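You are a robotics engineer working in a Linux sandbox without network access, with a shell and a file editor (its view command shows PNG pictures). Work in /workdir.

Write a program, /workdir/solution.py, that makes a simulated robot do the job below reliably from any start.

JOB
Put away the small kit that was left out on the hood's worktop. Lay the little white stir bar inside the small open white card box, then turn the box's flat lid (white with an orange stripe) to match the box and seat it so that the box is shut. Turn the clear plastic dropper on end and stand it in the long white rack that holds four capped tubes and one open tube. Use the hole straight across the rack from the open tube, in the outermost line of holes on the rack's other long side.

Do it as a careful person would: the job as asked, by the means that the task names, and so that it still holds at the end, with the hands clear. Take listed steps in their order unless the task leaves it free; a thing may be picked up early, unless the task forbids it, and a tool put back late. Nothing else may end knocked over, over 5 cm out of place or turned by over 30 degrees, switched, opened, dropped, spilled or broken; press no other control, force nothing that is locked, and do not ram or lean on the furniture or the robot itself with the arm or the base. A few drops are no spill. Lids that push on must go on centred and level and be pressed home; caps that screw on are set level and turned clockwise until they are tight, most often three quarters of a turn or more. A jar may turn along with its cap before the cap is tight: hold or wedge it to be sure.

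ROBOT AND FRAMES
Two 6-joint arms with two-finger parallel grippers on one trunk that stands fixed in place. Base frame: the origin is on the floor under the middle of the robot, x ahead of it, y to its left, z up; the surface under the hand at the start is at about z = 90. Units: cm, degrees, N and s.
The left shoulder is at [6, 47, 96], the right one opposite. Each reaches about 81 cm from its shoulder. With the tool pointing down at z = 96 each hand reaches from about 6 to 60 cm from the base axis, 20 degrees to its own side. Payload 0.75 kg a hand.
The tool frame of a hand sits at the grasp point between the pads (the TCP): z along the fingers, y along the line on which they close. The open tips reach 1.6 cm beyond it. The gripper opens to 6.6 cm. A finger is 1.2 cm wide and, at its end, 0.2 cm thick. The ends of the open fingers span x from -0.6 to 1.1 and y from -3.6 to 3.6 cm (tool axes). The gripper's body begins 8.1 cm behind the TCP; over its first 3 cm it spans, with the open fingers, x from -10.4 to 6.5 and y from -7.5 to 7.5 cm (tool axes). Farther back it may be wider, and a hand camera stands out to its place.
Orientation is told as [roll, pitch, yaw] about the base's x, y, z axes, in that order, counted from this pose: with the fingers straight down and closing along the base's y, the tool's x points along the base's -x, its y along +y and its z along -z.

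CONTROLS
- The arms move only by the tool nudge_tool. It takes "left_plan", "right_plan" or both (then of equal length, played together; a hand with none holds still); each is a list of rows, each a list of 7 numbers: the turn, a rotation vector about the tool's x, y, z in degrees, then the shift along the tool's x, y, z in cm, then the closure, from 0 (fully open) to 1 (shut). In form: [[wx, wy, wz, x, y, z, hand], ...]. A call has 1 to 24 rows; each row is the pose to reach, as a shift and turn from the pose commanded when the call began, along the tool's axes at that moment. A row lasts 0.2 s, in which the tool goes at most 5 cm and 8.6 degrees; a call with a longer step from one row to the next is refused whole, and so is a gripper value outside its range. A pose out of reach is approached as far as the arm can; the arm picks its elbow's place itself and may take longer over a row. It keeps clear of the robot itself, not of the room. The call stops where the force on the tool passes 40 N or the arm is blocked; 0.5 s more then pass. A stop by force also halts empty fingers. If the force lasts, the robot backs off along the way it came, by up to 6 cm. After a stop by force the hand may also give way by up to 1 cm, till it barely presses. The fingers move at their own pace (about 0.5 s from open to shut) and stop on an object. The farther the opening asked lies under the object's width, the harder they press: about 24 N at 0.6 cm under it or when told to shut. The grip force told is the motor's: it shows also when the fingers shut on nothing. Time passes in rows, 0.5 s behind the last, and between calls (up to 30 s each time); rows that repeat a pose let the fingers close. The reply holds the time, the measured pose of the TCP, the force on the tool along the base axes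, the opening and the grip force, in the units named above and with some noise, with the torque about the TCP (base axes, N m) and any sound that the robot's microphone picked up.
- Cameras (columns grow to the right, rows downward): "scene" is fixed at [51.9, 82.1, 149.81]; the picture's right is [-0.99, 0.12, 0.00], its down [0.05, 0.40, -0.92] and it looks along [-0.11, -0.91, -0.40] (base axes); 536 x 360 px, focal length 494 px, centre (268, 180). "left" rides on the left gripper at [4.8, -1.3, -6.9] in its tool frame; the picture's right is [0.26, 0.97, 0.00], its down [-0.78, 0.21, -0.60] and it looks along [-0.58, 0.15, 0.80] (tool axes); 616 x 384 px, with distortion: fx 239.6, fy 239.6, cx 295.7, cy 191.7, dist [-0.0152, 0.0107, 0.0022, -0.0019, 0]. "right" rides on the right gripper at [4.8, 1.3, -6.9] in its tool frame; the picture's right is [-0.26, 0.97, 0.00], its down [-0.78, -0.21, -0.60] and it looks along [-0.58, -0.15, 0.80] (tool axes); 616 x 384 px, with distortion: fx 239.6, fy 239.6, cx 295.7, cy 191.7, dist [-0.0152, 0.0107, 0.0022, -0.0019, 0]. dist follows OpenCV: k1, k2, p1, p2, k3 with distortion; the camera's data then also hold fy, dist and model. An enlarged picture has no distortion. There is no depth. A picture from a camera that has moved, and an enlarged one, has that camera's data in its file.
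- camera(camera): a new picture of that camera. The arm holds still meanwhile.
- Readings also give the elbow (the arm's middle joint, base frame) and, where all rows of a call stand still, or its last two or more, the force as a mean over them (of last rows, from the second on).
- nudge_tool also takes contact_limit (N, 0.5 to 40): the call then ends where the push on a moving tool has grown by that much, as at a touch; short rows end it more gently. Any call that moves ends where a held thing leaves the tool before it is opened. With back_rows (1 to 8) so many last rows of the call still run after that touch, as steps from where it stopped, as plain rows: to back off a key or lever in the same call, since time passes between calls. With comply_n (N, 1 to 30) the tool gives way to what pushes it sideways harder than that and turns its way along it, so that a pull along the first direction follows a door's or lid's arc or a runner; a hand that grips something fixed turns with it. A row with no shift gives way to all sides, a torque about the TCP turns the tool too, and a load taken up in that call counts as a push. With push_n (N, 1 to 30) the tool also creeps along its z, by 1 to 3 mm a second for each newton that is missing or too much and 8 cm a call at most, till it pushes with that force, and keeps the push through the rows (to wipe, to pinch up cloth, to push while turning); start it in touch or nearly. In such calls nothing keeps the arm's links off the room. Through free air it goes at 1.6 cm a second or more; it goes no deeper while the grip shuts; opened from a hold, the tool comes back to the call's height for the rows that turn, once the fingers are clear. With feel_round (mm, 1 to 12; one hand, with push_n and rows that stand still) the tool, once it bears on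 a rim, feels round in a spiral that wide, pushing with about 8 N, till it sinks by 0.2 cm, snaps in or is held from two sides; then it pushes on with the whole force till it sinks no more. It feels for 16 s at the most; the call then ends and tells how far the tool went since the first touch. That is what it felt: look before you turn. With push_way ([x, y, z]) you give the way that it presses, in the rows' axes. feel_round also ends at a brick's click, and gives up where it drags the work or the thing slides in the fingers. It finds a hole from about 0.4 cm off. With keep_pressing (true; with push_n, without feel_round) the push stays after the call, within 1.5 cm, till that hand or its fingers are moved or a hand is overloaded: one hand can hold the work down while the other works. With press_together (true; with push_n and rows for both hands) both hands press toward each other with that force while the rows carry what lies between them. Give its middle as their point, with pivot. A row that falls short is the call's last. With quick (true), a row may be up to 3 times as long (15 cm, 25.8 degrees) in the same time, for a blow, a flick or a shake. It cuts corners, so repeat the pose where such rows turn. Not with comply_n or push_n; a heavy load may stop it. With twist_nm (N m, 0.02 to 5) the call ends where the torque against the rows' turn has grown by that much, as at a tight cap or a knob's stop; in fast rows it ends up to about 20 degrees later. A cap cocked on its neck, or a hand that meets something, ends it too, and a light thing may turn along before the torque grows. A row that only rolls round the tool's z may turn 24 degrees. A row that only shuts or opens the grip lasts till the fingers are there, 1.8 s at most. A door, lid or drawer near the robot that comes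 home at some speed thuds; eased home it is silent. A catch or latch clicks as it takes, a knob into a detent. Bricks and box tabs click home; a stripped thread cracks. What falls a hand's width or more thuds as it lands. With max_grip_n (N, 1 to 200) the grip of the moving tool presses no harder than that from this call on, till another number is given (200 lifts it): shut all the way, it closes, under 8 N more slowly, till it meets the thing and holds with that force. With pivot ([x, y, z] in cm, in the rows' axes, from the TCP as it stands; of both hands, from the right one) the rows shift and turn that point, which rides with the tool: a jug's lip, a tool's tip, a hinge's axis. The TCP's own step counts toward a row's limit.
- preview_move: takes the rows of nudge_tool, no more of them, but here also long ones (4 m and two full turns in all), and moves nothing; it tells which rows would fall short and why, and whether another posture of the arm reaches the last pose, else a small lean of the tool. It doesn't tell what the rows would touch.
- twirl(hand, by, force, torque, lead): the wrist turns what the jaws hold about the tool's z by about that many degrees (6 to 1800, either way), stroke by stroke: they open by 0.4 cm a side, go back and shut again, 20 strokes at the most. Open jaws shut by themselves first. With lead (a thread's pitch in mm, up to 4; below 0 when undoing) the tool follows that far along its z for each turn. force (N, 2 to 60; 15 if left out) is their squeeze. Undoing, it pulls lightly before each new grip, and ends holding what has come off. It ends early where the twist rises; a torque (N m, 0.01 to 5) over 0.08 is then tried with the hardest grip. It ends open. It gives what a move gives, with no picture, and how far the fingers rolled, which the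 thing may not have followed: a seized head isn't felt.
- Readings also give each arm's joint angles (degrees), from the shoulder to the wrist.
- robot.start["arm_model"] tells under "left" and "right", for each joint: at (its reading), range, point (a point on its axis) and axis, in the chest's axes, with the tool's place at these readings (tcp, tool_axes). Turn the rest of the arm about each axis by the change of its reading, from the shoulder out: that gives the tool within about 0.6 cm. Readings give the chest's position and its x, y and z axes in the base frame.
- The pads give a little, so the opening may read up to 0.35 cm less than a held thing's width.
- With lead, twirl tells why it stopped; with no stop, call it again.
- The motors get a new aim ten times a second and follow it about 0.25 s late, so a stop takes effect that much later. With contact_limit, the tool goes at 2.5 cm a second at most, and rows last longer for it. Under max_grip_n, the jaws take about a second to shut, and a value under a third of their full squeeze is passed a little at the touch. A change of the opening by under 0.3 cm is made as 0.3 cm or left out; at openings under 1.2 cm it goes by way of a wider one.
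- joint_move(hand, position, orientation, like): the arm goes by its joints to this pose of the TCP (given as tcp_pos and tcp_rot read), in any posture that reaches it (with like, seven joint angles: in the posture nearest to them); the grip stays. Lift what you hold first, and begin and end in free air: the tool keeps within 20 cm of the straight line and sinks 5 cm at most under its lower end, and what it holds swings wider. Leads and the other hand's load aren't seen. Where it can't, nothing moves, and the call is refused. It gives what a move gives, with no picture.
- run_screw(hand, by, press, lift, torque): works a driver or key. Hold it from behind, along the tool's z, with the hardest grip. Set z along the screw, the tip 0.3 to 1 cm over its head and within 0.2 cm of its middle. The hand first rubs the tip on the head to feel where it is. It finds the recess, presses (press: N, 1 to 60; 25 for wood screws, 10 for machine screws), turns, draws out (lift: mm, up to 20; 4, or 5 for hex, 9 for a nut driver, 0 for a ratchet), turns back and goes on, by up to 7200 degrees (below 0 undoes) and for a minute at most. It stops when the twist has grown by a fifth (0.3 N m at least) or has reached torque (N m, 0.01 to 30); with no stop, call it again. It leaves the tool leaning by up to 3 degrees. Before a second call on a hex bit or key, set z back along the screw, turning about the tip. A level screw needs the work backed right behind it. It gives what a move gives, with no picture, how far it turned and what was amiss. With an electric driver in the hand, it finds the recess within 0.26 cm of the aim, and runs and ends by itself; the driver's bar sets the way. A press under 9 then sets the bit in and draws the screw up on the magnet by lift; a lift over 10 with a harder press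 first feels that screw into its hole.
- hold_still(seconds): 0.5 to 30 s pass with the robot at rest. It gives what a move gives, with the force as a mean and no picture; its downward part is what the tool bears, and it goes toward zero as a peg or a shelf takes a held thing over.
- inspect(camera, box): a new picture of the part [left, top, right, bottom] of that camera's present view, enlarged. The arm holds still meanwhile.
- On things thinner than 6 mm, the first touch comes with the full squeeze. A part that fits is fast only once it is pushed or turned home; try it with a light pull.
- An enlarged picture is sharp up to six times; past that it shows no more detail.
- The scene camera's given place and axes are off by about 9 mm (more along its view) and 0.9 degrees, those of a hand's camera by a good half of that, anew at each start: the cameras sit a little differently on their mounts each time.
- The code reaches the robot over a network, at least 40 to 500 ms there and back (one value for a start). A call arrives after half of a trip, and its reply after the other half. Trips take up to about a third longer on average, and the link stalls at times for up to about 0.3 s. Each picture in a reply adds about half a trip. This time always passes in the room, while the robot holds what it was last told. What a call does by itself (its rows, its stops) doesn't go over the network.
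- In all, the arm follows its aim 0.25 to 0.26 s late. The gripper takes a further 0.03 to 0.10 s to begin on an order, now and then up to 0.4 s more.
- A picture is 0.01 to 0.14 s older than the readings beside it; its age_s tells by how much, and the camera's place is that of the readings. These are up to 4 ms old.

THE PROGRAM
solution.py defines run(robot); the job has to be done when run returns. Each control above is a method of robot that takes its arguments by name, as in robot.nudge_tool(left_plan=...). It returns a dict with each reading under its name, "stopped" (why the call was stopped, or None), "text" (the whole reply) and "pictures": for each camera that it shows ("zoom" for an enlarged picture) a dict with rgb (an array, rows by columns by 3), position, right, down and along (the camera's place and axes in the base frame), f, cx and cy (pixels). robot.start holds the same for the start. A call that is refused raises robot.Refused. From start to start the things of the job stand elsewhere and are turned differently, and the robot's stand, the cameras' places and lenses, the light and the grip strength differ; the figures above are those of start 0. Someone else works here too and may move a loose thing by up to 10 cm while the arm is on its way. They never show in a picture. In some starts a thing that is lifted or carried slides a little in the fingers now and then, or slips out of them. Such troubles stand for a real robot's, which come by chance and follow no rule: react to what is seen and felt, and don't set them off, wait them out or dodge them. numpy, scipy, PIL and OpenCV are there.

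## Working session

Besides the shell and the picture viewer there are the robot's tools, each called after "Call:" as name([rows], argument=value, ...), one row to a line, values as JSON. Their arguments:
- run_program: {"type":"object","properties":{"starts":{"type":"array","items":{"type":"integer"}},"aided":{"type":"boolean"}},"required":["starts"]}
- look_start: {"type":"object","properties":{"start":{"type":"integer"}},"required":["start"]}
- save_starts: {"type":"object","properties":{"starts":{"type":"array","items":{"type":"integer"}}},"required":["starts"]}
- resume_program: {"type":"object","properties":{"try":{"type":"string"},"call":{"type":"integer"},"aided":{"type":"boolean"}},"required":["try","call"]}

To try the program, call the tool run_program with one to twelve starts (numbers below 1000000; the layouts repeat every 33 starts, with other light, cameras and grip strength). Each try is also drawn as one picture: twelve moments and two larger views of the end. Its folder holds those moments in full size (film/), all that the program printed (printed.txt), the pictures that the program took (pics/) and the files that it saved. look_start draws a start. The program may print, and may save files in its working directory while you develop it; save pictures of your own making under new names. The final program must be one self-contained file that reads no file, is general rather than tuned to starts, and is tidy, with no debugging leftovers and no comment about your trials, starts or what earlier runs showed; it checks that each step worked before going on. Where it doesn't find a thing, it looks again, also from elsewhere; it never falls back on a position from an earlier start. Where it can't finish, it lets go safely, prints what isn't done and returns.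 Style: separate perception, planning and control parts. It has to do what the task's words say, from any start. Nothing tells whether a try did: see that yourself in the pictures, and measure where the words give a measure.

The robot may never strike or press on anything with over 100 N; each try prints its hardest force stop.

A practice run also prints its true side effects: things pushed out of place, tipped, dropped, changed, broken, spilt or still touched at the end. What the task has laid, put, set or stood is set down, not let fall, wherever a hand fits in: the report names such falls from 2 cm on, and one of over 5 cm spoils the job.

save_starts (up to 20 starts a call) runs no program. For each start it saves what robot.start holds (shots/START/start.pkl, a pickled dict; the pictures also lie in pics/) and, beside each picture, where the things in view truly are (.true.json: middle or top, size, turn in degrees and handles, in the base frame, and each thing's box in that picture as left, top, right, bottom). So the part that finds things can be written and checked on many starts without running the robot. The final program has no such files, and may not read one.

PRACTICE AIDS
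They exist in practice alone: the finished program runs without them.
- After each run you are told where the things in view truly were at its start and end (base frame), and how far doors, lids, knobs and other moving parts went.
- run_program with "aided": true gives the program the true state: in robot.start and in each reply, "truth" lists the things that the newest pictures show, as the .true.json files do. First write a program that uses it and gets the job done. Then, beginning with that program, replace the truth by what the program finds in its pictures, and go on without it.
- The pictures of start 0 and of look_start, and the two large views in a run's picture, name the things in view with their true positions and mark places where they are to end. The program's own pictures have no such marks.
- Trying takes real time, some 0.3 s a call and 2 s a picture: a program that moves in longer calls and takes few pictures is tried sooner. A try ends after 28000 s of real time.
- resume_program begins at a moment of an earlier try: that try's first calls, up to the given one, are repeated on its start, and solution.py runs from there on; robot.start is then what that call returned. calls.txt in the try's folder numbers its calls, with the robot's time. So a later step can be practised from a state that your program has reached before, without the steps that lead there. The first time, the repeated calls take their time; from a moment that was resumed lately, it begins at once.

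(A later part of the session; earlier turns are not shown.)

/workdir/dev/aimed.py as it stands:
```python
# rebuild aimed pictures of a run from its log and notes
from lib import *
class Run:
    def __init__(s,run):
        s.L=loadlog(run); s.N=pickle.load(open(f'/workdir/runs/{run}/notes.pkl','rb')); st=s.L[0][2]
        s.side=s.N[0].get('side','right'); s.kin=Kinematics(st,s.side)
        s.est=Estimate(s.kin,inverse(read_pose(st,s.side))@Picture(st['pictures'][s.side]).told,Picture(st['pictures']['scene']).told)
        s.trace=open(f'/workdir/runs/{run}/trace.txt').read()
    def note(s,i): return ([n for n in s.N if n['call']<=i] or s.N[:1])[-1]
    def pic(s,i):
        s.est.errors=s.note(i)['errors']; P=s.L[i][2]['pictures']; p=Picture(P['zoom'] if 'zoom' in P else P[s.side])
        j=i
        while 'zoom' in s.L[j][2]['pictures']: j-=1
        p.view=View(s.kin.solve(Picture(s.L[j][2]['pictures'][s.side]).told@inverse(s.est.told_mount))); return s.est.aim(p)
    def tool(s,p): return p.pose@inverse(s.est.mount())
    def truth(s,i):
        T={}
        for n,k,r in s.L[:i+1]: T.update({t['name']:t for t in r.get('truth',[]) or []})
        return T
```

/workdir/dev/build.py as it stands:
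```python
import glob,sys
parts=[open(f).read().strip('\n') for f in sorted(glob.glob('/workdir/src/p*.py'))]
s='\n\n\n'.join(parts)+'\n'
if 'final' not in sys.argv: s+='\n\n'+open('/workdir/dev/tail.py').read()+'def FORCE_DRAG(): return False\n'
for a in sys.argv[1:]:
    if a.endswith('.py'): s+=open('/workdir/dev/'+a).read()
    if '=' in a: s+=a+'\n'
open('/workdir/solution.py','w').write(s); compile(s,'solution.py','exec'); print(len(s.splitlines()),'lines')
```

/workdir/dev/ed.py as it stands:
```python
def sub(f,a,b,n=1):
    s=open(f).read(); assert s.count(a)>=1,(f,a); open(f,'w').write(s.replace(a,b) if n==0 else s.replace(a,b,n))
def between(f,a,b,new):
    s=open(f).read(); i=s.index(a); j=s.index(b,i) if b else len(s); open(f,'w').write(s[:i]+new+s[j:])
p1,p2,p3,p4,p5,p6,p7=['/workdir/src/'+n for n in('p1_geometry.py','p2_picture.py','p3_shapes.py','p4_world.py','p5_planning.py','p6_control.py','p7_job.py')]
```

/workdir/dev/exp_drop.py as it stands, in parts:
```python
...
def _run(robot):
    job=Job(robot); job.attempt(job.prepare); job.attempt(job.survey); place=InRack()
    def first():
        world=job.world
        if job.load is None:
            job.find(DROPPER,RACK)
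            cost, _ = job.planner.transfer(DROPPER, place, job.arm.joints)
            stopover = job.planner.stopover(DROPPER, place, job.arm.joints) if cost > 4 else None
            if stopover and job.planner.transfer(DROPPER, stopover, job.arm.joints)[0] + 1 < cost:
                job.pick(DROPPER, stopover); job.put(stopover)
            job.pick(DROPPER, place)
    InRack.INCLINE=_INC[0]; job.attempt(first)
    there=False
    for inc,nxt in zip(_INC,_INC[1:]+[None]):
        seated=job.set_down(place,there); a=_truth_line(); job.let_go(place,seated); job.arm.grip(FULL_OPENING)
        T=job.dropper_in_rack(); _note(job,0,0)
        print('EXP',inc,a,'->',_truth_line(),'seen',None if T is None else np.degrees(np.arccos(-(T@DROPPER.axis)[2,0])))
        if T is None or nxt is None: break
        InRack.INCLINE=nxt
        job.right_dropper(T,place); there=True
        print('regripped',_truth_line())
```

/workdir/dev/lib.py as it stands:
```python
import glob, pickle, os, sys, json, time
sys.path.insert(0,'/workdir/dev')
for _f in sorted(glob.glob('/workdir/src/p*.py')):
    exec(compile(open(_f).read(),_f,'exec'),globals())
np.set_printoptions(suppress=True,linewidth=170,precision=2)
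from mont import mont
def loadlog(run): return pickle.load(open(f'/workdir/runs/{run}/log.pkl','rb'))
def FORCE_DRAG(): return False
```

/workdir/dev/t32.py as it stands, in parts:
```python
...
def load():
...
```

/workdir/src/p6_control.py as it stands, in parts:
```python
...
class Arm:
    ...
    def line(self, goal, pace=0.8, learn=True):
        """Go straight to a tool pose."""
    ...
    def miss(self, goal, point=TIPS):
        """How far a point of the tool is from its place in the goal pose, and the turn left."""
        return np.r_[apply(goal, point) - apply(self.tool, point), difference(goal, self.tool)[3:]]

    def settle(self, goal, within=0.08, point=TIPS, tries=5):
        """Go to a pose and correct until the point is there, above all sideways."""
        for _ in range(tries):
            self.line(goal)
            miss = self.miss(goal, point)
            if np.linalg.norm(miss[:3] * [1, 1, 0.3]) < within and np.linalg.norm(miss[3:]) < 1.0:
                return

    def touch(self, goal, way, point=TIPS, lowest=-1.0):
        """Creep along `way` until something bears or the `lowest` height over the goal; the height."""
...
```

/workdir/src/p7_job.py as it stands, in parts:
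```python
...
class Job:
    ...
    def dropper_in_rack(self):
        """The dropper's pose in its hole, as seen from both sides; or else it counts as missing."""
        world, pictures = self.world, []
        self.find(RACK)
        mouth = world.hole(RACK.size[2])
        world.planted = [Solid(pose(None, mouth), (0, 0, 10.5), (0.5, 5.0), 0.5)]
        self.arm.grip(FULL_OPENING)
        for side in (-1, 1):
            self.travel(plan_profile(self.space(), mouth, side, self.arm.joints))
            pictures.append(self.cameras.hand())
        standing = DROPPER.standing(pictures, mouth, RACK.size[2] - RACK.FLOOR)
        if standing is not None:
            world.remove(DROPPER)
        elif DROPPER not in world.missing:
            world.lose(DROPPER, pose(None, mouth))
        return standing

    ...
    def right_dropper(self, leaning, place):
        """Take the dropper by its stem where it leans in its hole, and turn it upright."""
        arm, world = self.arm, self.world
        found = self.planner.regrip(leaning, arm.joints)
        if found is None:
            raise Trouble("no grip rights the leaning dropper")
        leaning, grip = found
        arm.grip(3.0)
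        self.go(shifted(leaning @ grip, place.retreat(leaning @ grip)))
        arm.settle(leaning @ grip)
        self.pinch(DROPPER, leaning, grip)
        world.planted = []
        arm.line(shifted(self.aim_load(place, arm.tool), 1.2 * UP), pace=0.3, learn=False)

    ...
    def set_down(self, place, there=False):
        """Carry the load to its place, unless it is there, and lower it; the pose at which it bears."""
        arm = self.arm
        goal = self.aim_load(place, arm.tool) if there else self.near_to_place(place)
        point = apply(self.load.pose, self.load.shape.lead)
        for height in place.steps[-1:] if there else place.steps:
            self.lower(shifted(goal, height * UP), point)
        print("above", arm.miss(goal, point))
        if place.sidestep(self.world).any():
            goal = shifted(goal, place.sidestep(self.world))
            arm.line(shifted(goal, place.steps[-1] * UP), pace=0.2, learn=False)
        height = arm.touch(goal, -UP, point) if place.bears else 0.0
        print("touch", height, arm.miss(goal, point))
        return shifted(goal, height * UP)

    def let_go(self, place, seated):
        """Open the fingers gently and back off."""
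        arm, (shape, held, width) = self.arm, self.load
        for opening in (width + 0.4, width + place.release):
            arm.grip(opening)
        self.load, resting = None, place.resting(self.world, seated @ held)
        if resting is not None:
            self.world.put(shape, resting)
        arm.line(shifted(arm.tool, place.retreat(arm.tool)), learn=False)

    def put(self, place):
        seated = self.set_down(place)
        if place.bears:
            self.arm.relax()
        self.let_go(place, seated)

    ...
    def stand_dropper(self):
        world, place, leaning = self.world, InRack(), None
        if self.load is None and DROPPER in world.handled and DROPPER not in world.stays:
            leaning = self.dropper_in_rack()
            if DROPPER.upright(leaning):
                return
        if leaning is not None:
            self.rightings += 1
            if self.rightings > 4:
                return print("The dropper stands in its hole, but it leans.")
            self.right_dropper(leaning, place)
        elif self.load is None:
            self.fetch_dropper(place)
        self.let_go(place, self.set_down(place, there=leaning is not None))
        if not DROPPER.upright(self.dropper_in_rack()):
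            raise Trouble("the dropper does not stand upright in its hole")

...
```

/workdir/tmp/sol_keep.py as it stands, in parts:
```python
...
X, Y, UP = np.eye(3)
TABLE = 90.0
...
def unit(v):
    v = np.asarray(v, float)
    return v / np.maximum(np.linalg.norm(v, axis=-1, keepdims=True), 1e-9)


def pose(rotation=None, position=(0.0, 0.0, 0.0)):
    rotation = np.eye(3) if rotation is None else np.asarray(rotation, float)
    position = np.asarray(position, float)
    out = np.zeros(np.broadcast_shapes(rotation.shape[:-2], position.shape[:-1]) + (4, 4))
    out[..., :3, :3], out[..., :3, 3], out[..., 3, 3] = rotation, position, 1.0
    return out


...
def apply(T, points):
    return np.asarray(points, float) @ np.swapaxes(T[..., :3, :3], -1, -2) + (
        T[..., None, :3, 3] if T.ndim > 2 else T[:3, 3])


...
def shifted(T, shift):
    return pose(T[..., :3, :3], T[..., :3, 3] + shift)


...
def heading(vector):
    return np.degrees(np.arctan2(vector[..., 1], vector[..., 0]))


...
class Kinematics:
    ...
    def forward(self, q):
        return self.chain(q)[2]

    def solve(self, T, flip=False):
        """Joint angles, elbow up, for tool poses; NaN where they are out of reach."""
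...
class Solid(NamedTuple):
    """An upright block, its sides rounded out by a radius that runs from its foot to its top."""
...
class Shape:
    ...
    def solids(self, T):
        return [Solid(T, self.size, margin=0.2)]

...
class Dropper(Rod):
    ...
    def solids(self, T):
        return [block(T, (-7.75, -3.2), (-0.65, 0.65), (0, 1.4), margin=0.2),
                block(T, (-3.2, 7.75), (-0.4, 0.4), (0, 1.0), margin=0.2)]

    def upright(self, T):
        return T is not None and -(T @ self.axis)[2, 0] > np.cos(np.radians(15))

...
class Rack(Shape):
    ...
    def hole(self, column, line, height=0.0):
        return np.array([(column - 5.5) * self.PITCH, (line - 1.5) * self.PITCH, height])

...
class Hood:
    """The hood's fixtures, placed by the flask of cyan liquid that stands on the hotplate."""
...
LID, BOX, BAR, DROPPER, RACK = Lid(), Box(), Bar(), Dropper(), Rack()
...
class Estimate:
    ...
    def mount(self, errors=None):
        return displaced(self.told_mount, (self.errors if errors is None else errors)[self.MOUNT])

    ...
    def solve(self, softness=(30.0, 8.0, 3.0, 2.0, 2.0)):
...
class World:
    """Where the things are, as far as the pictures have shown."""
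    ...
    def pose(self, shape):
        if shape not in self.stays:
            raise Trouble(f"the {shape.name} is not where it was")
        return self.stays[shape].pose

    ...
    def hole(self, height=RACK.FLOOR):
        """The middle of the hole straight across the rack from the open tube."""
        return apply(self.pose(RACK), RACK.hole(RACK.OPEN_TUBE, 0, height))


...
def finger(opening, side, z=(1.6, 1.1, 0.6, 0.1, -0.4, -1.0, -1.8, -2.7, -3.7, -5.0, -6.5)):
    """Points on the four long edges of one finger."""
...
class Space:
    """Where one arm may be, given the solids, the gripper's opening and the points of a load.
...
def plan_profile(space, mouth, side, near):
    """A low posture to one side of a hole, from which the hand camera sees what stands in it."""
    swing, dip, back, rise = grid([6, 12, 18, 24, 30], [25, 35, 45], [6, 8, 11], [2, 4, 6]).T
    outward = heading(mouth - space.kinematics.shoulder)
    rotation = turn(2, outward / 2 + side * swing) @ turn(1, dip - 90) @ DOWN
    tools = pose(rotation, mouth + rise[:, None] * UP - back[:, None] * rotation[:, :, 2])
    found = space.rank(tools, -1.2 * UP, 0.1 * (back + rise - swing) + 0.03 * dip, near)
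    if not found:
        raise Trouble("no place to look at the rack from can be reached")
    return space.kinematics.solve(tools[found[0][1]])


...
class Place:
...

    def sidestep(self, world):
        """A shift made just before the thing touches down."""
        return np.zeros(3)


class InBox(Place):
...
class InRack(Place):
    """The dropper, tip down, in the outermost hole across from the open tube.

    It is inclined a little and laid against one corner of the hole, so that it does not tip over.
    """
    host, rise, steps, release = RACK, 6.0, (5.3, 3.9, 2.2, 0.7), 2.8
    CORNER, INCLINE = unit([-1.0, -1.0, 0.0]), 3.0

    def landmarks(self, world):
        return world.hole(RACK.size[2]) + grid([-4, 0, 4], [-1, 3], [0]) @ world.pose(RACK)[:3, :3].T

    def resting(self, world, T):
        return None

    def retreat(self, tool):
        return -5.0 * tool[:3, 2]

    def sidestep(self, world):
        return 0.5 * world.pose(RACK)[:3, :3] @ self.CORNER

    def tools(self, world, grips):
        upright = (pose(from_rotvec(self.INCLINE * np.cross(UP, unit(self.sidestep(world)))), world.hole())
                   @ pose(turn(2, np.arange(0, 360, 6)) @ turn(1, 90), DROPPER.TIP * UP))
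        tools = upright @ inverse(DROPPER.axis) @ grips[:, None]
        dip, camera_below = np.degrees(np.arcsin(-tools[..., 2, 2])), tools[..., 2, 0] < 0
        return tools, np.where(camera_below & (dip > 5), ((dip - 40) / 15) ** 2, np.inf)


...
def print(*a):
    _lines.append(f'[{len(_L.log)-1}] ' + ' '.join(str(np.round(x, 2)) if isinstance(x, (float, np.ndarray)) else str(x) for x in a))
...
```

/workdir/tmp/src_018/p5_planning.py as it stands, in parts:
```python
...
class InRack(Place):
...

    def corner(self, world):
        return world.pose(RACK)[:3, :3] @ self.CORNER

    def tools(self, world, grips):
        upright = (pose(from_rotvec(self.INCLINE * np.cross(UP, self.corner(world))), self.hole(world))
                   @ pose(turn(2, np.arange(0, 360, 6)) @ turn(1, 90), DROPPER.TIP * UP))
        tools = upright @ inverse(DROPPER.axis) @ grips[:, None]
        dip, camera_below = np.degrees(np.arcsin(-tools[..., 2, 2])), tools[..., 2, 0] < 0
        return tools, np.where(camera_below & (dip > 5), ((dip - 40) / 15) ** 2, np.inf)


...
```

```bash
cd /workdir && cat > /tmp/e.py <<'EOF'
from ed import *
sub(p7,'''        if place.sidestep(self.world).any():
            goal = shifted(goal, place.sidestep(self.world))
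            arm.line(shifted(goal, place.steps[-1] * UP), pace=0.2, learn=False)
''','')
sub(p7,'''    def let_go(self''','''    def nestle(self, place, seated):
        """Lift the dropper's tip, lay its stem against the hole's corner, and set the tip down again."""
        arm, tip = self.arm, apply(self.load.pose, DROPPER.lead)
        arm.settle(shifted(seated, 0.6 * UP), point=tip)
        seated = shifted(seated, 0.5 * place.corner(self.world))
        arm.line(shifted(seated, 0.6 * UP), pace=0.2, learn=False)
        print("nestled", arm.miss(seated, tip))
        return shifted(seated, arm.touch(seated, -UP, tip) * UP)

    def let_go(self''')
sub(p7,"        self.let_go(place, self.set_down(place, there=leaning is not None))","        self.let_go(place, self.nestle(place, self.set_down(place, there=leaning is not None)))")
sub(p7,"arm.tool), 1.2 * UP), pace=0.3","arm.tool), 0.6 * UP), pace=0.3")
sub(p5,'''
    def sidestep(self, world):
        """A shift made just before the thing touches down."""
        return np.zeros(3)
''','')
sub(p5,'''    def sidestep(self, world):
        return 0.5 * world.pose(RACK)[:3, :3] @ self.CORNER
''','''    def corner(self, world):
        return world.pose(RACK)[:3, :3] @ self.CORNER
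''')
sub(p5,"unit(self.sidestep(world))","self.corner(world)")
sub(p5,"RACK, 6.0, (5.3, 3.9, 2.2, 0.7), 2.8","RACK, 6.7, (6.0, 4.2, 2.7, 0.7), 2.8")
sub(p7,'''        world.planted = [Solid(pose(None, mouth), (0, 0, 10.5), (0.5, 5.0), 0.5)]
''','''        world.planted = DROPPER.room(mouth)
''')
sub(p3,'''    def upright(self''','''    def room(self, mouth):
        """The solids within which it stays when it stands in a hole, however it leans."""
        return [Solid(pose(None, mouth), (0, 0, z), (0.8 + 0.5 * z, 1.5), 0.2) for z in (1.5, 4.5, 7.5, 9.5)]

    def upright(self''')
sub(p5,"[25, 35, 45], [6, 8, 11], [2, 4, 6]","[15, 25, 35, 45], [7, 9, 12], [2, 4, 6]")
sub('/workdir/dev/exp_drop.py',"seated=job.set_down(place,there);","seated=job.nestle(place,job.set_down(place,there));")
EOF
dev/x /tmp/e.py; grep -n "class Solid" -A32 src/p*.py | cut -d- -f3- ; python dev/build.py exp_drop.py "_INC=[3,3,3,-3,3,3]"
cat > /tmp/t.py <<'EOF'
from aimed import *
for run in ['028_start27','028_start21','028_start19','028_start37','028_start32','019_start17']:
    R=Run(run); n=R.N[-1]; R.est.errors=n['errors']
    w=World(R.est,Hood(n['hood'],0.0)); w.missing=[]
    w.put(RACK,n['stays']['rack']); w.put(LID,n['stays']['lid']); mouth=w.hole(5.2)
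    w.planted = DROPPER.room(mouth)
    near=R.kin.solve(n['tool']); out=[]
    for side in (-1,1):
        q=plan_profile(Space(R.kin,w.solids()),mouth,side,near); T=R.kin.forward(q)
        eye=(T@R.est.mount())[:3,3]
        out.append(f"yaw {heading(T[:,2]):.0f} dip {np.degrees(np.arcsin(-T[2,2])):.0f} xz {T[2,0]:.1f} eye {(eye-mouth).round(1)} az {heading(mouth-eye):.0f} q {q.round(0)}")
    print(run,f"was yaw {heading(n['tool'][:,2]):.0f} xz {n['tool'][2,0]:.1f}",*out,sep='\n  ')
EOF
dev/x /tmp/t.py
```

```text
src/p3_shapes.py:35:class Solid(NamedTuple):
    """An upright block, its sides rounded out by a radius that runs from its foot to its top."""
    foot: np.ndarray
    size: tuple
    radius: tuple = (0.0, 0.0)
    margin: float = 0.0

    def distance(self, points):
        local = (points - self.foot[:3, 3]) @ self.foot[:3, :3]
        beyond = abs(local[..., :2]) - np.array(self.size[:2]) / 2
        side = (np.linalg.norm(np.maximum(beyond, 0), axis=-1) + np.minimum(beyond.max(-1), 0)
                - np.interp(local[..., 2], [0, self.size[2]], self.radius))
        over = local[..., 2] - self.size[2]
        return (np.hypot(np.maximum(side, 0), np.maximum(over, 0))
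                + np.minimum(np.maximum(side, over), 0) - self.margin)

    def cloud(self, spacing=3.0):
        steps = [np.linspace(0, 1, 2 + int(s / spacing)) for s in self.size]
        points = (grid(*steps) - [0.5, 0.5, 0]) * self.size
        if max(self.radius):
            radii = np.interp(points[:, 2], [0, self.size[2]], self.radius)[:, None, None]
            points = points[:, None] + radii * np.c_[ring(1.0), np.zeros(12)]
        return apply(self.foot, points.reshape(-1, 3))


def block(T, x, y, z, radius=(0.0, 0.0), margin=0.0):
    """The solid that spans these ranges of frame T."""
    return Solid(T @ pose(None, [np.mean(x), np.mean(y), z[0]]), tuple(np.ptp([x, y, z], axis=1)),
                 radius, margin)


class Probe(NamedTuple):
    """On a level plane through a thing, `inner` points outdo `outer` ones by about `contrast`."""
2506 lines
028_start27
  was yaw 15 xz -0.9
  yaw -13 dip 15 xz -1.0 eye [-14.5   4.6   0.3] az -18 q [ 54.  52.  50. -79.  65.  95.]
  yaw 29 dip 45 xz -0.7 eye [-12.8  -5.7   8.1] az 24 q [36. 35. 57. -7. 44. 10.]
028_start21
  was yaw 29 xz -0.9
  yaw -15 dip 15 xz -1.0 eye [-15.7   5.2   1.6] az -18 q [ 49.  53.  46. -78.  64.  92.]
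  yaw 33 dip 35 xz -0.8 eye [-12.3  -6.9   6.1] az 29 q [ 28.  35.  64.   9.  26. -11.]
028_start19
  was yaw 4 xz -0.8
  yaw -17 dip 15 xz -1.0 eye [-13.5   5.4   1.2] az -22 q [ 47.  38.  74. -85.  60. 108.]
  yaw 37 dip 45 xz -0.7 eye [-11.   -6.8   8.6] az 32 q [ 22.  26.  72.  17.  39. -24.]
028_start37
  was yaw 24 xz -0.9
  yaw -16 dip 15 xz -1.0 eye [-16.    5.8   2.1] az -20 q [ 49.  51.  49. -78.  63.  94.]
  yaw 32 dip 35 xz -0.8 eye [-12.8  -6.6   8.8] az 27 q [ 27.  33.  63.   9.  29. -11.]
028_start32
  was yaw 35 xz -0.8
  yaw -34 dip 15 xz -1.0 eye [-12.5   6.8   0.8] az -29 q [  12.   11.  121. -110.   48.  134.]
  yaw 26 dip 35 xz -0.8 eye [-11.8  -7.3   5.7] az 32 q [-26.  10. 103.  63.  47. -90.]
019_start17
  was yaw -0 xz -0.9
  yaw -18 dip 15 xz -1.0 eye [-14.    5.2   0.5] az -20 q [ 46.  33.  84. -88.  60. 113.]
  yaw 36 dip 45 xz -0.7 eye [-11.4  -7.6   8.1] az 34 q [ 19.  20.  81.  20.  37. -28.]
```

```bash
cd /workdir && cat > /tmp/e.py <<'EOF'
from ed import *
between(p3,"    def room(self, mouth):","    def upright(self","")
sub(p7,"DROPPER.room(mouth)","[Solid(pose(None, mouth), (0, 0, 10.5), (0.5, 5.5), 0.5)]")
sub(p5,"[15, 25, 35, 45], [7, 9, 12], [2, 4, 6]","[25, 35, 45], [7, 9, 12], [2, 4, 6]")
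EOF
dev/x /tmp/e.py; python dev/build.py exp_drop.py "_INC=[3,3,3,-3,3,3]"
cat > /tmp/t.py <<'EOF'
from aimed import *
def show(run,a,b):
    R=Run(run); print(run)
    for i in range(a,b):
        n,k,r=R.L[i]; t={x['name']:x for x in r.get('truth',[])}
        d=t.get('dropper'); h=t.get('sample rack'); side='right' if '32' not in run else 'left'
        print(i,n,len(k.get(side+'_plan',[])),r.get(side+'_width'),r.get(side+'_tcp_pos'),r.get(side+'_tcp_rot'),r.get(side+'_force'),d and (d['centre'],d['tilt'],d['yaw']),h and h['centre'])
show('036_start32',104,117)
EOF
dev/x /tmp/t.py; tail -12 runs/036_start32/trace.txt | cut -c1-150
```

```text
2502 lines
036_start32
104 nudge_tool 2 0.65 [59.34, 39.6, 96.96] [6.4, -54.8, 25.5] [6.7, -3.8, 3.2] ([59.6, 38.3, 98.4], 89, 156.0) [62.9, 39.5, 92.6]
105 nudge_tool 2 0.65 [59.36, 39.63, 96.85] [6.6, -55.2, 25.3] [2.2, -0.2, 7.2] ([59.6, 38.3, 98.2], 89, 151.0) [62.9, 39.5, 92.6]
106 nudge_tool 3 0.65 [59.4, 39.64, 96.84] [6.5, -55.4, 25.4] [-5.3, 1.0, 6.2] ([59.7, 38.3, 98.2], 89, 150.0) [62.9, 39.5, 92.6]
107 nudge_tool 5 1.03 [59.38, 39.6, 96.25] [7.0, -54.8, 25.0] [-8.5, 4.3, 1.0] ([59.3, 37.8, 98.2], 94, 88.0) [62.9, 39.5, 92.6]
108 nudge_tool 5 3.46 [59.35, 39.64, 96.22] [7.4, -54.6, 24.8] [-6.5, 3.9, -1.9] ([59.1, 36.3, 97.4], 111, 44.0) [63.2, 38.7, 92.6]
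109 nudge_tool 12 3.46 [55.75, 37.44, 98.45] [8.5, -54.2, 24.0] [15.6, -7.2, -2.9] ([58.6, 36.1, 97.4], 112, 44.0) [62.8, 38.5, 92.6]
110 nudge_tool 5 6.61 [55.72, 37.44, 98.49] [8.6, -54.2, 23.9] [-1.4, 1.7, -0.1] ([58.6, 36.1, 97.4], 112, 44.0) [62.8, 38.5, 92.6]
111 nudge_tool 24 6.61 [51.2, 40.87, 96.76] [-38.2, -22.1, 23.2] [1.9, -0.2, 5.4] ([58.6, 36.1, 97.4], 112, 44.0) [62.8, 38.5, 92.6]
112 nudge_tool 10 6.61 [56.17, 42.46, 100.13] [1.2, -66.2, -35.0] [1.4, -0.7, 5.7] ([58.6, 36.1, 97.4], 112, 44.0) [62.8, 38.5, 92.6]
113 camera 0 None None None None ([58.6, 36.1, 97.4], 112, 44.0) [62.8, 38.5, 92.6]
114 nudge_tool 24 6.61 [46.0, 42.14, 97.95] [26.8, -11.9, -44.4] [-12.4, 3.3, -3.0] ([58.6, 36.1, 97.4], 112, 44.0) [62.8, 38.5, 92.6]
115 nudge_tool 12 6.61 [55.6, 37.58, 99.9] [1.5, -52.6, 25.7] [-12.6, 6.5, -0.2] ([58.6, 36.1, 97.4], 112, 44.0) [62.8, 38.5, 92.6]
116 camera 0 None None None None ([58.6, 36.1, 97.4], 112, 44.0) [62.8, 38.5, 92.6]
[93] travel 2
[97] width 0.65
[99] regripped tilt 89 yaw 153.0 c [-0.1 -0.6  8.9] rack [62.9, 39.5, 92.6]
[99] > set_down InRack bool
[101] above [ 0.05 -0.03 -0.65 -0.2  -0.15 -0.07]
[106] touch -0.02 [-0.13 -0.01  0.02  0.02  0.71 -0.  ]
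[106] > let_go InRack ndarray
[110] travel 3
[113] travel 3
[116] standing 0.15699506 [0.18 0.1 ] [ -1.94 -10.81]
[116]   world.lose dropper
[116] EXP -3 tilt 89 yaw 150.0 c [-0.3 -0.3  7.7] rack [62.9, 39.5, 92.6] -> tilt 112 yaw 44.0 c [-1.3 -1.5  6.9] rack [62.8, 38.5, 92.6] seen None
```

```bash
cd /workdir && cat > /tmp/e.py <<'EOF'
from ed import *
sub(p5,'''        return tools, np.where(camera_below & (dip > 5), ((dip - 40) / 15) ** 2, np.inf)''',
'''        over = apply(tools, finger(0.0, 1))[..., 2].min(-1) - TABLE - RACK.size[2]
        costs = ((dip - 40) / 15) ** 2 + 2 * np.maximum(1.6 - over, 0) ** 2
        return tools, np.where(camera_below & (dip > 5), costs, np.inf)''')
EOF
dev/x /tmp/e.py; python dev/build.py exp_drop.py "_INC=[3,3,3,-3,3,3]"; grep -n "TIPS =\|^TIPS\|TIPS," src/p1*.py src/p0*.py | head -3
```

```text
2504 lines
src/p1_geometry.py:8:TIPS = np.array([0.3, 0.0, 1.6])        # the point between the fingertips, in the tool's frame
```

Call:
run_program(starts=[37,26,32,21], aided=true)

```text
start 37: the program ran to its end; ended at 502 s after 272 calls; force stops 0; side effects: none; picture: runs/037_start37/film.png
truly, at the start (base frame, cm): stir bar middle [47.1, -18.7, 90.5], turned 174.0 degrees; indicator paper box middle [46.5, -8.7, 91.3], turned 61.0 degrees; dropper middle [57.3, -9.8, 90.7], turned -95.0 degrees; sample rack front hole top [70.2, -11.5, 90.5], turned -92.0 degrees; heat knob middle [42.9, -26.5, 96.6], turned to 0.0 degrees (shut 0.0, open 270.0); large flask middle [54.8, -31.0, 110.1], turned -104.0 degrees; thermometer middle [54.8, -31.4, 116.6], turned -135.0 degrees; hotplate stirrer middle [51.3, -31.2, 115.0], turned -90.0 degrees; box lid middle [48.0, 0.0, 90.1], turned -90.0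 degrees; small beaker middle [70.0, 46.0, 93.6], turned -125.0 degrees; teaspoon middle [68.5, 65.5, 90.7], turned -84.0 degrees; battery balance tare key middle [75.1, 54.1, 93.6], slid to -0.0 (shut 0.0, open 0.2); rubber stopper middle [71.0, 22.0, 103.7], turned -60.0 degrees; mixer switch middle [75.1, 32.6, 92.9], turned to -11.0 degrees (shut -11.0, open 11.0); small flask middle [71.0, 22.0, 96.8], turned -60.0 degrees
truly, at the end (base frame, cm): indicator paper box middle [46.5, -8.7, 91.3], turned 61.0 degrees; dropper middle [69.2, -10.9, 98.2], turned -81.0 degrees; sample rack front hole top [69.9, -11.5, 90.5], turned -91.0 degrees; tube cap middle [75.5, -15.4, 99.9], turned -105.0 degrees; tube cap middle [75.6, -13.5, 99.9], turned -120.0 degrees; tube cap middle [75.5, -17.3, 99.9], turned -70.0 degrees; tube cap middle [75.5, -19.2, 99.9], turned -115.0 degrees; sample tube middle [75.5, -15.4, 95.3], turned -105.0 degrees; sample tube middle [75.6, -13.5, 95.3], turned -120.0 degrees; sample tube middle [75.5, -17.3, 95.3], turned -70.0 degrees; sample tube middle [75.4, -19.2, 95.3], turned -115.0 degrees; blank tube middle [75.6, -11.6, 94.5], turned -90.0 degrees; sample rack middle [72.8, -10.6, 92.6], turned -91.0 degrees; large flask middle [54.8, -31.0, 110.1], turned -104.0 degrees; hotplate stirrer middle [51.3, -31.2, 115.0], turned -90.0 degrees; thermometer middle [54.8, -31.4, 116.6], turned -135.0 degrees
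truly, parts that move: heat knob turns from 0 (shut) to 270 (open) degrees: 0 at the start, 0 to 0 on the way, 0 at the end; battery balance tare key slides from 0 (shut) to 2 (open) mm: -0 at the start, -0 to -0 on the way, -0 at the end; mixer switch turns from -11 (shut) to 11 (open) degrees: -11 at the start, -11 to -11 on the way, -11 at the end; stir knob turns from 0 (shut) to 270 (open) degrees: 90 at the start, 90 to 90 on the way, 90 at the end
0.4  0.6  7.8] rack [73.0, -10.6, 92.6] seen 5.06
[211] EXP -3 tilt 89 yaw 163.0 c [ 0.  -0.1  7.7] rack [73.0, -10.6, 92.6] -> tilt 84 yaw 119.0 c [ 0.3 -1.5  7.3] rack [73.0, -10.6, 92.6] seen 21.08
[240] EXP 3 tilt 87 yaw -150.0 c [-0.6  0.4  7.8] rack [72.8, -10.6, 92.6] -> tilt 88 yaw -164.0 c [-0.6  0.3  7.8] rack [72.8, -10.6, 92.6] seen 2.4
[272] EXP 3 tilt 87 yaw -107.0 c [-0.5  0.4  7.8] rack [72.8, -10.6, 92.6] -> tilt 88 yaw -81.0 c [-0.7  0.6  7.7] rack [72.8, -10.6, 92.6] seen 9.77 cpu 42s calls 273

start 26: the program ran to its end; ended at 498 s after 256 calls; force stops 0; side effects: none; picture: runs/037_start26/film.png
truly, at the start (base frame, cm): stir bar middle [40.7, -15.9, 90.5], turned -27.0 degrees; indicator paper box middle [49.3, -23.7, 91.3], turned -165.0 degrees; dropper middle [51.8, -4.5, 90.7], turned 105.0 degrees; sample rack front hole top [65.2, -16.5, 90.5], turned -92.0 degrees; heat knob middle [37.9, -31.5, 96.6], turned to 0.0 degrees (shut 0.0, open 270.0); large flask middle [49.8, -36.0, 110.1], turned -104.0 degrees; stir knob middle [37.9, -41.0, 96.6], turned to 90.0 degrees (shut 0.0, open 270.0); thermometer middle [49.8, -36.4, 116.6], turned -135.0 degrees; box lid middle [43.0, -5.0, 90.1], turned -90.0 degrees; hotplate stirrer middle [46.3, -36.2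, 115.0], turned -90.0 degrees; small beaker middle [65.0, 41.0, 93.6], turned -125.0 degrees; teaspoon middle [63.5, 60.5, 90.7], turned -84.0 degrees; battery balance tare key middle [70.1, 49.1, 93.6], slid to -0.0 (shut 0.0, open 0.2); mixer switch middle [70.1, 27.6, 92.9], turned to -11.0 degrees (shut -11.0, open 11.0); rubber stopper middle [66.0, 17.0, 103.7], turned -60.0 degrees; medium beaker middle [68.0, 73.0, 94.8], turned -62.0 degrees
truly, at the end (base frame, cm): stir bar middle [40.7, -15.9, 90.5], turned -27.0 degrees; indicator paper box middle [49.3, -23.7, 91.3], turned -165.0 degrees; dropper middle [63.4, -16.1, 97.8], turned -12.0 degrees; sample rack front hole top [64.9, -16.3, 90.5], turned -92.0 degrees; tube cap middle [70.5, -20.3, 99.9], turned -105.0 degrees; tube cap middle [70.5, -18.4, 99.9], turned -120.0 degrees; tube cap middle [70.4, -22.2, 99.9], turned -70.0 degrees; tube cap middle [70.4, -24.1, 99.9], turned -115.0 degrees; sample tube middle [70.5, -20.3, 95.3], turned -105.0 degrees; sample tube middle [70.5, -18.4, 95.3], turned -120.0 degrees; sample tube middle [70.5, -22.2, 95.3], turned -70.0 degrees; sample tube middle [70.4, -24.1, 95.3], turned -115.0 degrees; blank tube middle [70.6, -16.5, 94.5], turned -90.0 degrees; sample rack middle [67.8, -15.5, 92.6], turned -92.0 degrees; large flask middle [49.8, -36.0, 110.1], turned -104.0 degrees; hotplate stirrer middle [46.3, -36.2, 115.0], turned -90.0 degrees
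truly, parts that move: heat knob turns from 0 (shut) to 270 (open) degrees: 0 at the start, 0 to 0 on the way, 0 at the end; stir knob turns from 0 (shut) to 270 (open) degrees: 90 at the start, 90 to 90 on the way, 90 at the end; battery balance tare key slides from 0 (shut) to 2 (open) mm: -0 at the start, -0 to -0 on the way, -0 at the end; mixer switch turns from -11 (shut) to 11 (open) degrees: -11 at the start, -11 to -11 on the way, -11 at the end
5  0.5  7.2] rack [67.6, -15.5, 92.6] seen 23.32
[189] EXP -3 tilt 84 yaw 171.0 c [ 0.1 -0.1  7.7] rack [67.7, -15.5, 92.6] -> tilt 71 yaw 171.0 c [ 1.2 -0.2  7.4] rack [67.7, -15.5, 92.6] seen 18.51
[226] EXP 3 tilt 88 yaw -125.0 c [-0.6  0.5  7.8] rack [67.8, -15.5, 92.6] -> tilt 90 yaw -93.0 c [-0.7  0.5  7.7] rack [67.8, -15.5, 92.6] seen 5.83
[256] EXP 3 tilt 90 yaw -88.0 c [-0.6  0.5  7.7] rack [67.8, -15.5, 92.6] -> tilt 106 yaw -12.0 c [-1.5  0.2  7.3] rack [67.8, -15.5, 92.6] seen 20.22 cpu 33s calls 257

start 32: the program ran to its end; ended at 564 s after 252 calls; force stops 0; side effects: none; picture: runs/037_start32/film.png
truly, at the start (base frame, cm): stir bar middle [37.8, 29.7, 90.5], turned 109.0 degrees; indicator paper box middle [40.6, 39.8, 91.3], turned -175.0 degrees; dropper middle [48.9, 35.7, 90.7], turned -95.0 degrees; sample rack front hole top [60.2, 38.5, 90.5], turned -92.0 degrees; heat knob middle [32.9, 23.5, 96.6], turned to 0.0 degrees (shut 0.0, open 270.0); thermometer middle [44.8, 18.6, 116.6], turned -135.0 degrees; large flask middle [44.8, 19.0, 110.1], turned -104.0 degrees; pump plug middle [19.1, -60.5, 98.5], turned -117.0 degrees; pliers handle middle [36.3, -46.7, 90.6], turned to 0.0 degrees (shut 0.0, open 24.0); spout cap middle [51.5, -51.4, 103.2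], turned -172.0 degrees; pliers middle [37.4, -44.0, 90.7], turned 178.0 degrees; hotplate stirrer middle [41.3, 18.8, 115.0], turned -90.0 degrees; stir knob middle [32.9, 14.0, 96.6], turned to 90.0 degrees (shut 0.0, open 270.0); funnel clamp middle [38.7, -22.1, 111.0], turned -131.0 degrees; white wipe middle [39.2, -53.6, 90.1], its own corners [[33.6, -50.9, 90.1], [33.9, -50.9, 90.2], [44.8, -51.2, 90.2], [44.5, -51.2, 90.1]], 55% lying open; spare hose middle [33.1, -36.2, 89.1]
truly, at the end (base frame, cm): stir bar middle [37.8, 29.7, 90.5], turned 109.0 degrees; indicator paper box middle [40.6, 39.8, 91.3], turned -175.0 degrees; dropper middle [59.4, 39.1, 98.2], turned -47.0 degrees; sample rack front hole top [60.1, 38.7, 90.5], turned -92.0 degrees; tube cap middle [65.8, 36.6, 99.9], turned -120.0 degrees; tube cap middle [65.7, 34.7, 99.9], turned -105.0 degrees; tube cap middle [65.7, 32.8, 99.9], turned -70.0 degrees; tube cap middle [65.6, 30.9, 99.9], turned -115.0 degrees; sample tube middle [65.8, 36.6, 95.3], turned -120.0 degrees; sample tube middle [65.7, 34.7, 95.3], turned -105.0 degrees; sample tube middle [65.7, 32.8, 95.3], turned -70.0 degrees; blank tube middle [65.8, 38.5, 94.5], turned -90.0 degrees; cold water valve middle [18.0, -60.1, 113.5], turned to 180.0 degrees (shut 0.0, open 180.0); sample tube middle [65.6, 30.9, 95.3], turned -115.0 degrees; sample rack middle [63.0, 39.5, 92.6], turned -92.0 degrees; pump plug middle [19.1, -60.5, 98.5], turned -117.0 degrees
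truly, parts that move: heat knob turns from 0 (shut) to 270 (open) degrees: 0 at the start, 0 to 0 on the way, 0 at the end; pliers handle turns from 0 (shut) to 24 (open) degrees: 0 at the start, 0 to 0 on the way, 0 at the end; stir knob turns from 0 (shut) to 270 (open) degrees: 90 at the start, 90 to 90 on the way, 90 at the end; cold water valve turns from 0 (shut) to 180 (open) degrees: 180 at the start, 180 to 180 on the way, 180 at the end
-69.0 c [-0.7  0.5  7.7] rack [63.0, 39.5, 92.6] seen 4.66
[189] EXP -3 tilt 88 yaw 166.0 c [ 0.  -0.1  7.7] rack [63.0, 39.5, 92.6] -> tilt 91 yaw 137.0 c [ 1.1 -1.4  7. ] rack [63.0, 39.5, 92.6] seen 25.6
[220] EXP 3 tilt 87 yaw -81.0 c [-0.6  0.4  7.8] rack [63.0, 39.5, 92.6] -> tilt 87 yaw -71.0 c [-0.7  0.4  7.8] rack [63.0, 39.5, 92.6] seen 2.77
[252] EXP 3 tilt 88 yaw -54.0 c [-0.6  0.4  7.7] rack [63.0, 39.5, 92.6] -> tilt 88 yaw -47.0 c [-0.7  0.4  7.7] rack [63.0, 39.5, 92.6] seen 5.52 cpu 38s calls 253

start 21: the program ran to its end; ended at 340 s after 154 calls; force stops 0; side effects: none; picture: runs/037_start21/film.png
truly, at the start (base frame, cm): stir bar middle [41.4, -15.2, 90.5], turned -55.0 degrees; indicator paper box middle [56.0, -13.7, 91.3], turned -7.0 degrees; dropper middle [62.1, -12.4, 90.7], turned 90.0 degrees; sample rack front hole top [70.2, -11.5, 90.5], turned -92.0 degrees; heat knob middle [42.9, -26.5, 96.6], turned to 0.0 degrees (shut 0.0, open 270.0); stir knob middle [42.9, -36.0, 96.6], turned to 90.0 degrees (shut 0.0, open 270.0); large flask middle [54.8, -31.0, 110.1], turned -104.0 degrees; hotplate stirrer middle [51.3, -31.2, 115.0], turned -90.0 degrees; box lid middle [48.0, 0.0, 90.1], turned -90.0 degrees; small beaker middle [70.0, 46.0, 93.6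], turned -125.0 degrees; teaspoon middle [68.5, 65.5, 90.7], turned -84.0 degrees; battery balance tare key middle [75.1, 54.1, 93.6], slid to -0.0 (shut 0.0, open 0.2); rubber stopper middle [71.0, 22.0, 103.7], turned -60.0 degrees; mixer switch middle [75.1, 32.6, 92.9], turned to -11.0 degrees (shut -11.0, open 11.0); small flask middle [71.0, 22.0, 96.8], turned -60.0 degrees
truly, at the end (base frame, cm): stir bar middle [41.4, -15.2, 90.5], turned -55.0 degrees; indicator paper box middle [56.0, -13.7, 91.3], turned -7.0 degrees; dropper middle [71.0, -10.3, 97.6], turned -135.0 degrees; sample rack front hole top [69.9, -11.5, 90.5], turned -91.0 degrees; tube cap middle [75.5, -15.4, 99.9], turned -105.0 degrees; tube cap middle [75.5, -13.5, 99.9], turned -120.0 degrees; tube cap middle [75.5, -17.3, 99.9], turned -70.0 degrees; tube cap middle [75.4, -19.2, 99.9], turned -115.0 degrees; sample tube middle [75.5, -15.4, 95.3], turned -105.0 degrees; sample tube middle [75.5, -13.5, 95.3], turned -120.0 degrees; sample tube middle [75.5, -17.3, 95.3], turned -70.0 degrees; sample tube middle [75.4, -19.2, 95.3], turned -115.0 degrees; blank tube middle [75.6, -11.6, 94.5], turned -90.0 degrees; sample rack middle [72.7, -10.6, 92.6], turned -91.0 degrees; large flask middle [54.8, -31.0, 110.1], turned -104.0 degrees; hotplate stirrer middle [51.3, -31.2, 115.0], turned -90.0 degrees
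truly, parts that move: heat knob turns from 0 (shut) to 270 (open) degrees: 0 at the start, 0 to 0 on the way, 0 at the end; stir knob turns from 0 (shut) to 270 (open) degrees: 90 at the start, 90 to 90 on the way, 90 at the end; battery balance tare key slides from 0 (shut) to 2 (open) mm: -0 at the start, -0 to -0 on the way, -0 at the end; mixer switch turns from -11 (shut) to 11 (open) degrees: -11 at the start, -11 to -11 on the way, -11 at the end
Traceback (most recent call last):
  File "solution.py", line 2473, in run
    try: _run(_L)
         ~~~~^^^^
  File "solution.py", line 2502, in _run
    job.right_dropper(T,place); there=True
    ~~~~~~~~~~~~~~~~~^^^^^^^^^
  File "solution.py", line 2189, in right_dropper
    raise Trouble("no grip rights the leaning dropper")
<run_path>.Trouble: no grip rights the leaning dropper

[122] EXP 3 tilt 88 yaw -110.0 c [-0.6  0.5  7.7] rack [72.9, -10.6, 92.6] -> tilt 89 yaw -91.0 c [-0.7  0.6  7.7] rack [72.9, -10.6, 92.6] seen 7.82
[154] EXP 3 tilt 86 yaw -117.0 c [-0.6  0.5  7.7] rack [72.7, -10.6, 92.6] -> tilt 61 yaw -135.0 c [1.1 1.2 7.1] rack [72.7, -10.6, 92.6] seen 28.33
[154] Traceback (most recent call last):
  File "solution.py", line 2473, in run
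    try: _run(_L)
         ~~~~^^^^
  File "solution.py", line 2502,  cpu 35s calls 155
```

```bash
cd /workdir && for s in 37 26 32 21; do echo == $s; grep -h "EXP\|regripped\|standing\|Trouble\|Trying" runs/037_start$s/trace.txt | cut -c1-200; done
```

```text
== 37
[122] standing 0.4631003 [-0.3  0.5] [-6.45  2.39]
[122] EXP 3 tilt 90 yaw -67.0 c [-0.8  0.4  7.7] rack [73.1, -10.6, 92.6] -> tilt 90 yaw -59.0 c [-0.8  0.5  7.7] rack [73.1, -10.6, 92.6] seen 6.9
[130] regripped tilt 85 yaw -122.0 c [-0.4  0.   8. ] rack [73.1, -10.6, 92.6]
[154] standing 0.533458 [-0.29  0.4 ] [-2.29  4.42]
[154] EXP 3 tilt 86 yaw -115.0 c [-0.5  0.4  7.8] rack [73.0, -10.6, 92.6] -> tilt 85 yaw -118.0 c [-0.4  0.5  7.8] rack [73.0, -10.6, 92.6] seen 4.98
[161] regripped tilt 85 yaw -115.0 c [-0.2  0.2  8. ] rack [73.0, -10.6, 92.6]
[184] standing 0.49848703 [-0.5  0.5] [2.39 4.45]
[184] EXP 3 tilt 85 yaw -113.0 c [-0.6  0.4  7.8] rack [73.0, -10.6, 92.6] -> tilt 84 yaw -117.0 c [-0.4  0.6  7.8] rack [73.0, -10.6, 92.6] seen 5.06
[189] regripped tilt 88 yaw 163.0 c [ 0.4 -0.5  8. ] rack [73.0, -10.6, 92.6]
[211] standing 0.43899703 [ 0.2 -0.5] [  7.36 -19.25]
[211] EXP -3 tilt 89 yaw 163.0 c [ 0.  -0.1  7.7] rack [73.0, -10.6, 92.6] -> tilt 84 yaw 119.0 c [ 0.3 -1.5  7.3] rack [73.0, -10.6, 92.6] seen 21.08
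[217] regripped tilt 87 yaw -153.0 c [-0.5  0.2  8. ] rack [73.0, -10.7, 92.6]
[240] standing 0.48585644 [-0.5  0.4] [-2.4 -0. ]
[240] EXP 3 tilt 87 yaw -150.0 c [-0.6  0.4  7.8] rack [72.8, -10.6, 92.6] -> tilt 88 yaw -164.0 c [-0.6  0.3  7.8] rack [72.8, -10.6, 92.6] seen 2.4
[245] regripped tilt 86 yaw -112.0 c [-0.2  0.1  8.3] rack [72.8, -10.6, 92.6]
[272] standing 0.39984787 [-0.4  0.4] [-8.09  5.39]
[272] EXP 3 tilt 87 yaw -107.0 c [-0.5  0.4  7.8] rack [72.8, -10.6, 92.6] -> tilt 88 yaw -81.0 c [-0.7  0.6  7.7] rack [72.8, -10.6, 92.6] seen 9.77
== 26
[103] standing 0.4160577 [-0.1  0.5] [-5.45  3.42]
[103] EXP 3 tilt 91 yaw -79.0 c [-0.6  0.7  7.7] rack [68.1, -15.6, 92.6] -> tilt 92 yaw -44.0 c [-0.8  0.7  7.7] rack [68.1, -15.6, 92.6] seen 6.45
[109] regripped tilt 89 yaw -126.0 c [-0.7  0.2  8.5] rack [68.1, -15.6, 92.6]
[130] standing 0.36407143 [-0.4  0.5] [-4.77  4.78]
[130] EXP 3 tilt 90 yaw -105.0 c [-0.6  0.6  8.2] rack [67.7, -15.5, 92.6] -> tilt 90 yaw -90.0 c [-0.8  0.7  7.7] rack [67.7, -15.5, 92.6] seen 6.77
[135] regripped tilt 91 yaw -73.0 c [-0.6  0.1  8.4] rack [67.7, -15.5, 92.6]
[156] standing 0.32475805 [-0.5  0.5] [-21.15   8.2 ]
[156] EXP 3 tilt 91 yaw -75.0 c [-0.6  0.5  7.7] rack [67.6, -15.5, 92.6] -> tilt 99 yaw -36.0 c [-1.5  0.5  7.2] rack [67.6, -15.5, 92.6] seen 23.32
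[165] regripped tilt 84 yaw 171.0 c [ 0.3 -0.6  8.6] rack [67.7, -15.5, 92.6]
[189] standing 0.41234422 [0.19 0.4 ] [17.22 -5.89]
[189] EXP -3 tilt 84 yaw 171.0 c [ 0.1 -0.1  7.7] rack [67.7, -15.5, 92.6] -> tilt 71 yaw 171.0 c [ 1.2 -0.2  7.4] rack [67.7, -15.5, 92.6] seen 18.51
[201] regripped tilt 88 yaw -127.0 c [-0.2  0.   8.7] rack [67.8, -15.5, 92.6]
[226] standing 0.33131057 [-0.4  0.5] [-4.44  3.76]
[226] EXP 3 tilt 88 yaw -125.0 c [-0.6  0.5  7.8] rack [67.8, -15.5, 92.6] -> tilt 90 yaw -93.0 c [-0.7  0.5  7.7] rack [67.8, -15.5, 92.6] seen 5.83
[235] regripped tilt 91 yaw -70.0 c [-0.3 -0.1  8.4] rack [67.8, -15.5, 92.6]
[256] standing 0.41740775 [-0.5  0.2] [-19.35   4.2 ]
[256] EXP 3 tilt 90 yaw -88.0 c [-0.6  0.5  7.7] rack [67.8, -15.5, 92.6] -> tilt 106 yaw -12.0 c [-1.5  0.2  7.3] rack [67.8, -15.5, 92.6] seen 20.22
== 32
[104] standing 0.3926222 [-0.4  0.4] [-4.1   4.44]
[104] EXP 3 tilt 87 yaw -85.0 c [-0.6  0.5  7.7] rack [62.9, 39.5, 92.6] -> tilt 87 yaw -74.0 c [-0.7  0.5  7.7] rack [62.9, 39.5, 92.6] seen 6.05
[109] regripped tilt 87 yaw -90.0 c [-0.3  0.1  8.3] rack [62.9, 39.5, 92.6]
[131] standing 0.41698393 [-0.5  0.4] [-3.42  3.42]
[131] EXP 3 tilt 87 yaw -95.0 c [-0.5  0.4  7.7] rack [62.9, 39.5, 92.6] -> tilt 88 yaw -75.0 c [-0.7  0.5  7.7] rack [62.9, 39.5, 92.6] seen 4.85
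[136] regripped tilt 88 yaw -85.0 c [-0.3  0.1  8.4] rack [62.9, 39.5, 92.6]
[158] standing 0.41000405 [-0.5  0.5] [-3.77  2.74]
[158] EXP 3 tilt 88 yaw -83.0 c [-0.6  0.5  7.7] rack [63.0, 39.5, 92.6] -> tilt 88 yaw -69.0 c [-0.7  0.5  7.7] rack [63.0, 39.5, 92.6] seen 4.66
[164] regripped tilt 88 yaw 174.0 c [ 0.2 -0.5  8.4] rack [63.0, 39.5, 92.6]
[189] standing 0.38401726 [ 0.2 -0.4] [ 17.03 -17.97]
[189] EXP -3 tilt 88 yaw 166.0 c [ 0.  -0.1  7.7] rack [63.0, 39.5, 92.6] -> tilt 91 yaw 137.0 c [ 1.1 -1.4  7. ] rack [63.0, 39.5, 92.6] seen 25.6
[197] regripped tilt 86 yaw -87.0 c [-0.3 -0.1  8.3] rack [63.0, 39.5, 92.6]
[220] standing 0.41748184 [-0.5  0.5] [-1.37  2.4 ]
[220] EXP 3 tilt 87 yaw -81.0 c [-0.6  0.4  7.8] rack [63.0, 39.5, 92.6] -> tilt 87 yaw -71.0 c [-0.7  0.4  7.8] rack [63.0, 39.5, 92.6] seen 2.77
[226] regripped tilt 88 yaw -52.0 c [-0.4 -0.1  8.4] rack [63.0, 39.5, 92.6]
[252] standing 0.40718168 [-0.3  0.5] [-4.78  2.74]
[252] EXP 3 tilt 88 yaw -54.0 c [-0.6  0.4  7.7] rack [63.0, 39.5, 92.6] -> tilt 88 yaw -47.0 c [-0.7  0.4  7.7] rack [63.0, 39.5, 92.6] seen 5.52
== 21
[122] standing 0.34720358 [-0.29  0.5 ] [-6.65  4.07]
[122] EXP 3 tilt 88 yaw -110.0 c [-0.6  0.5  7.7] rack [72.9, -10.6, 92.6] -> tilt 89 yaw -91.0 c [-0.7  0.6  7.7] rack [72.9, -10.6, 92.6] seen 7.82
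[128] regripped tilt 85 yaw -129.0 c [-0.3  0.   8.3] rack [72.9, -10.6, 92.6]
[154] standing 0.39403275 [-0.1  0.5] [19.96 18.46]
[154] EXP 3 tilt 86 yaw -117.0 c [-0.6  0.5  7.7] rack [72.7, -10.6, 92.6] -> tilt 61 yaw -135.0 c [1.1 1.2 7.1] rack [72.7, -10.6, 92.6] seen 28.33
    raise Trouble("no grip rights the leaning dropper")
<run_path>.Trouble: no grip rights the leaning dropper
```

```bash
cd /workdir && python dev/build.py && rm -rf tmp/src_037 && cp -r src tmp/src_037 && cat dev/rep.py | head -50 && ls runs | tail -3
```

```text
2478 lines
# compact report of runs: python rep.py 015 [-v]
import sys,glob,pickle,re,numpy as np
for d in sorted(glob.glob(f'/workdir/runs/{sys.argv[1]}_start*'),key=lambda d:int(d.split('start')[1])):
    if len(sys.argv)>2 and d.split('start')[1] not in sys.argv[2:]: continue
    try: L=pickle.load(open(d+'/log.pkl','rb'))
    except Exception as e: print(d,'no log'); continue
    T={}
    for n,k,r in L:
        for t in r.get('truth',[]) or []: T[t['name']]=t
    tr=open(d+'/trace.txt').read().split('\n')
    out=d.split('/')[-1]
    if T:
        c=lambda n:np.array(T[n].get('centre',T[n].get('top')))
        b=T['indicator paper box']; out+=f" bar {(c('stir bar')-c('indicator paper box')).round(1)} lid {(c('box lid')-c('indicator paper box')).round(1)} {(T['box lid']['yaw']-b['yaw']+90)%180-90:.0f}"
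        out+=f" drp {(c('dropper')-c('sample rack front hole')).round(1)} tilt {T['dropper']['tilt']}"
    print(out,'rim',[l.split()[-1] for l in tr if '] rim' in l],'picks',len([l for l in tr if '> pick' in l]),'lose',[l.split('lose ')[1] for l in tr if 'world.lose' in l])
    for l in tr:
        if re.match(r'\[\d+\] [A-Z]',l) or 'Trouble' in l or 'Error' in l: print('    ',l[:170])
037_start26
037_start32
037_start37
```

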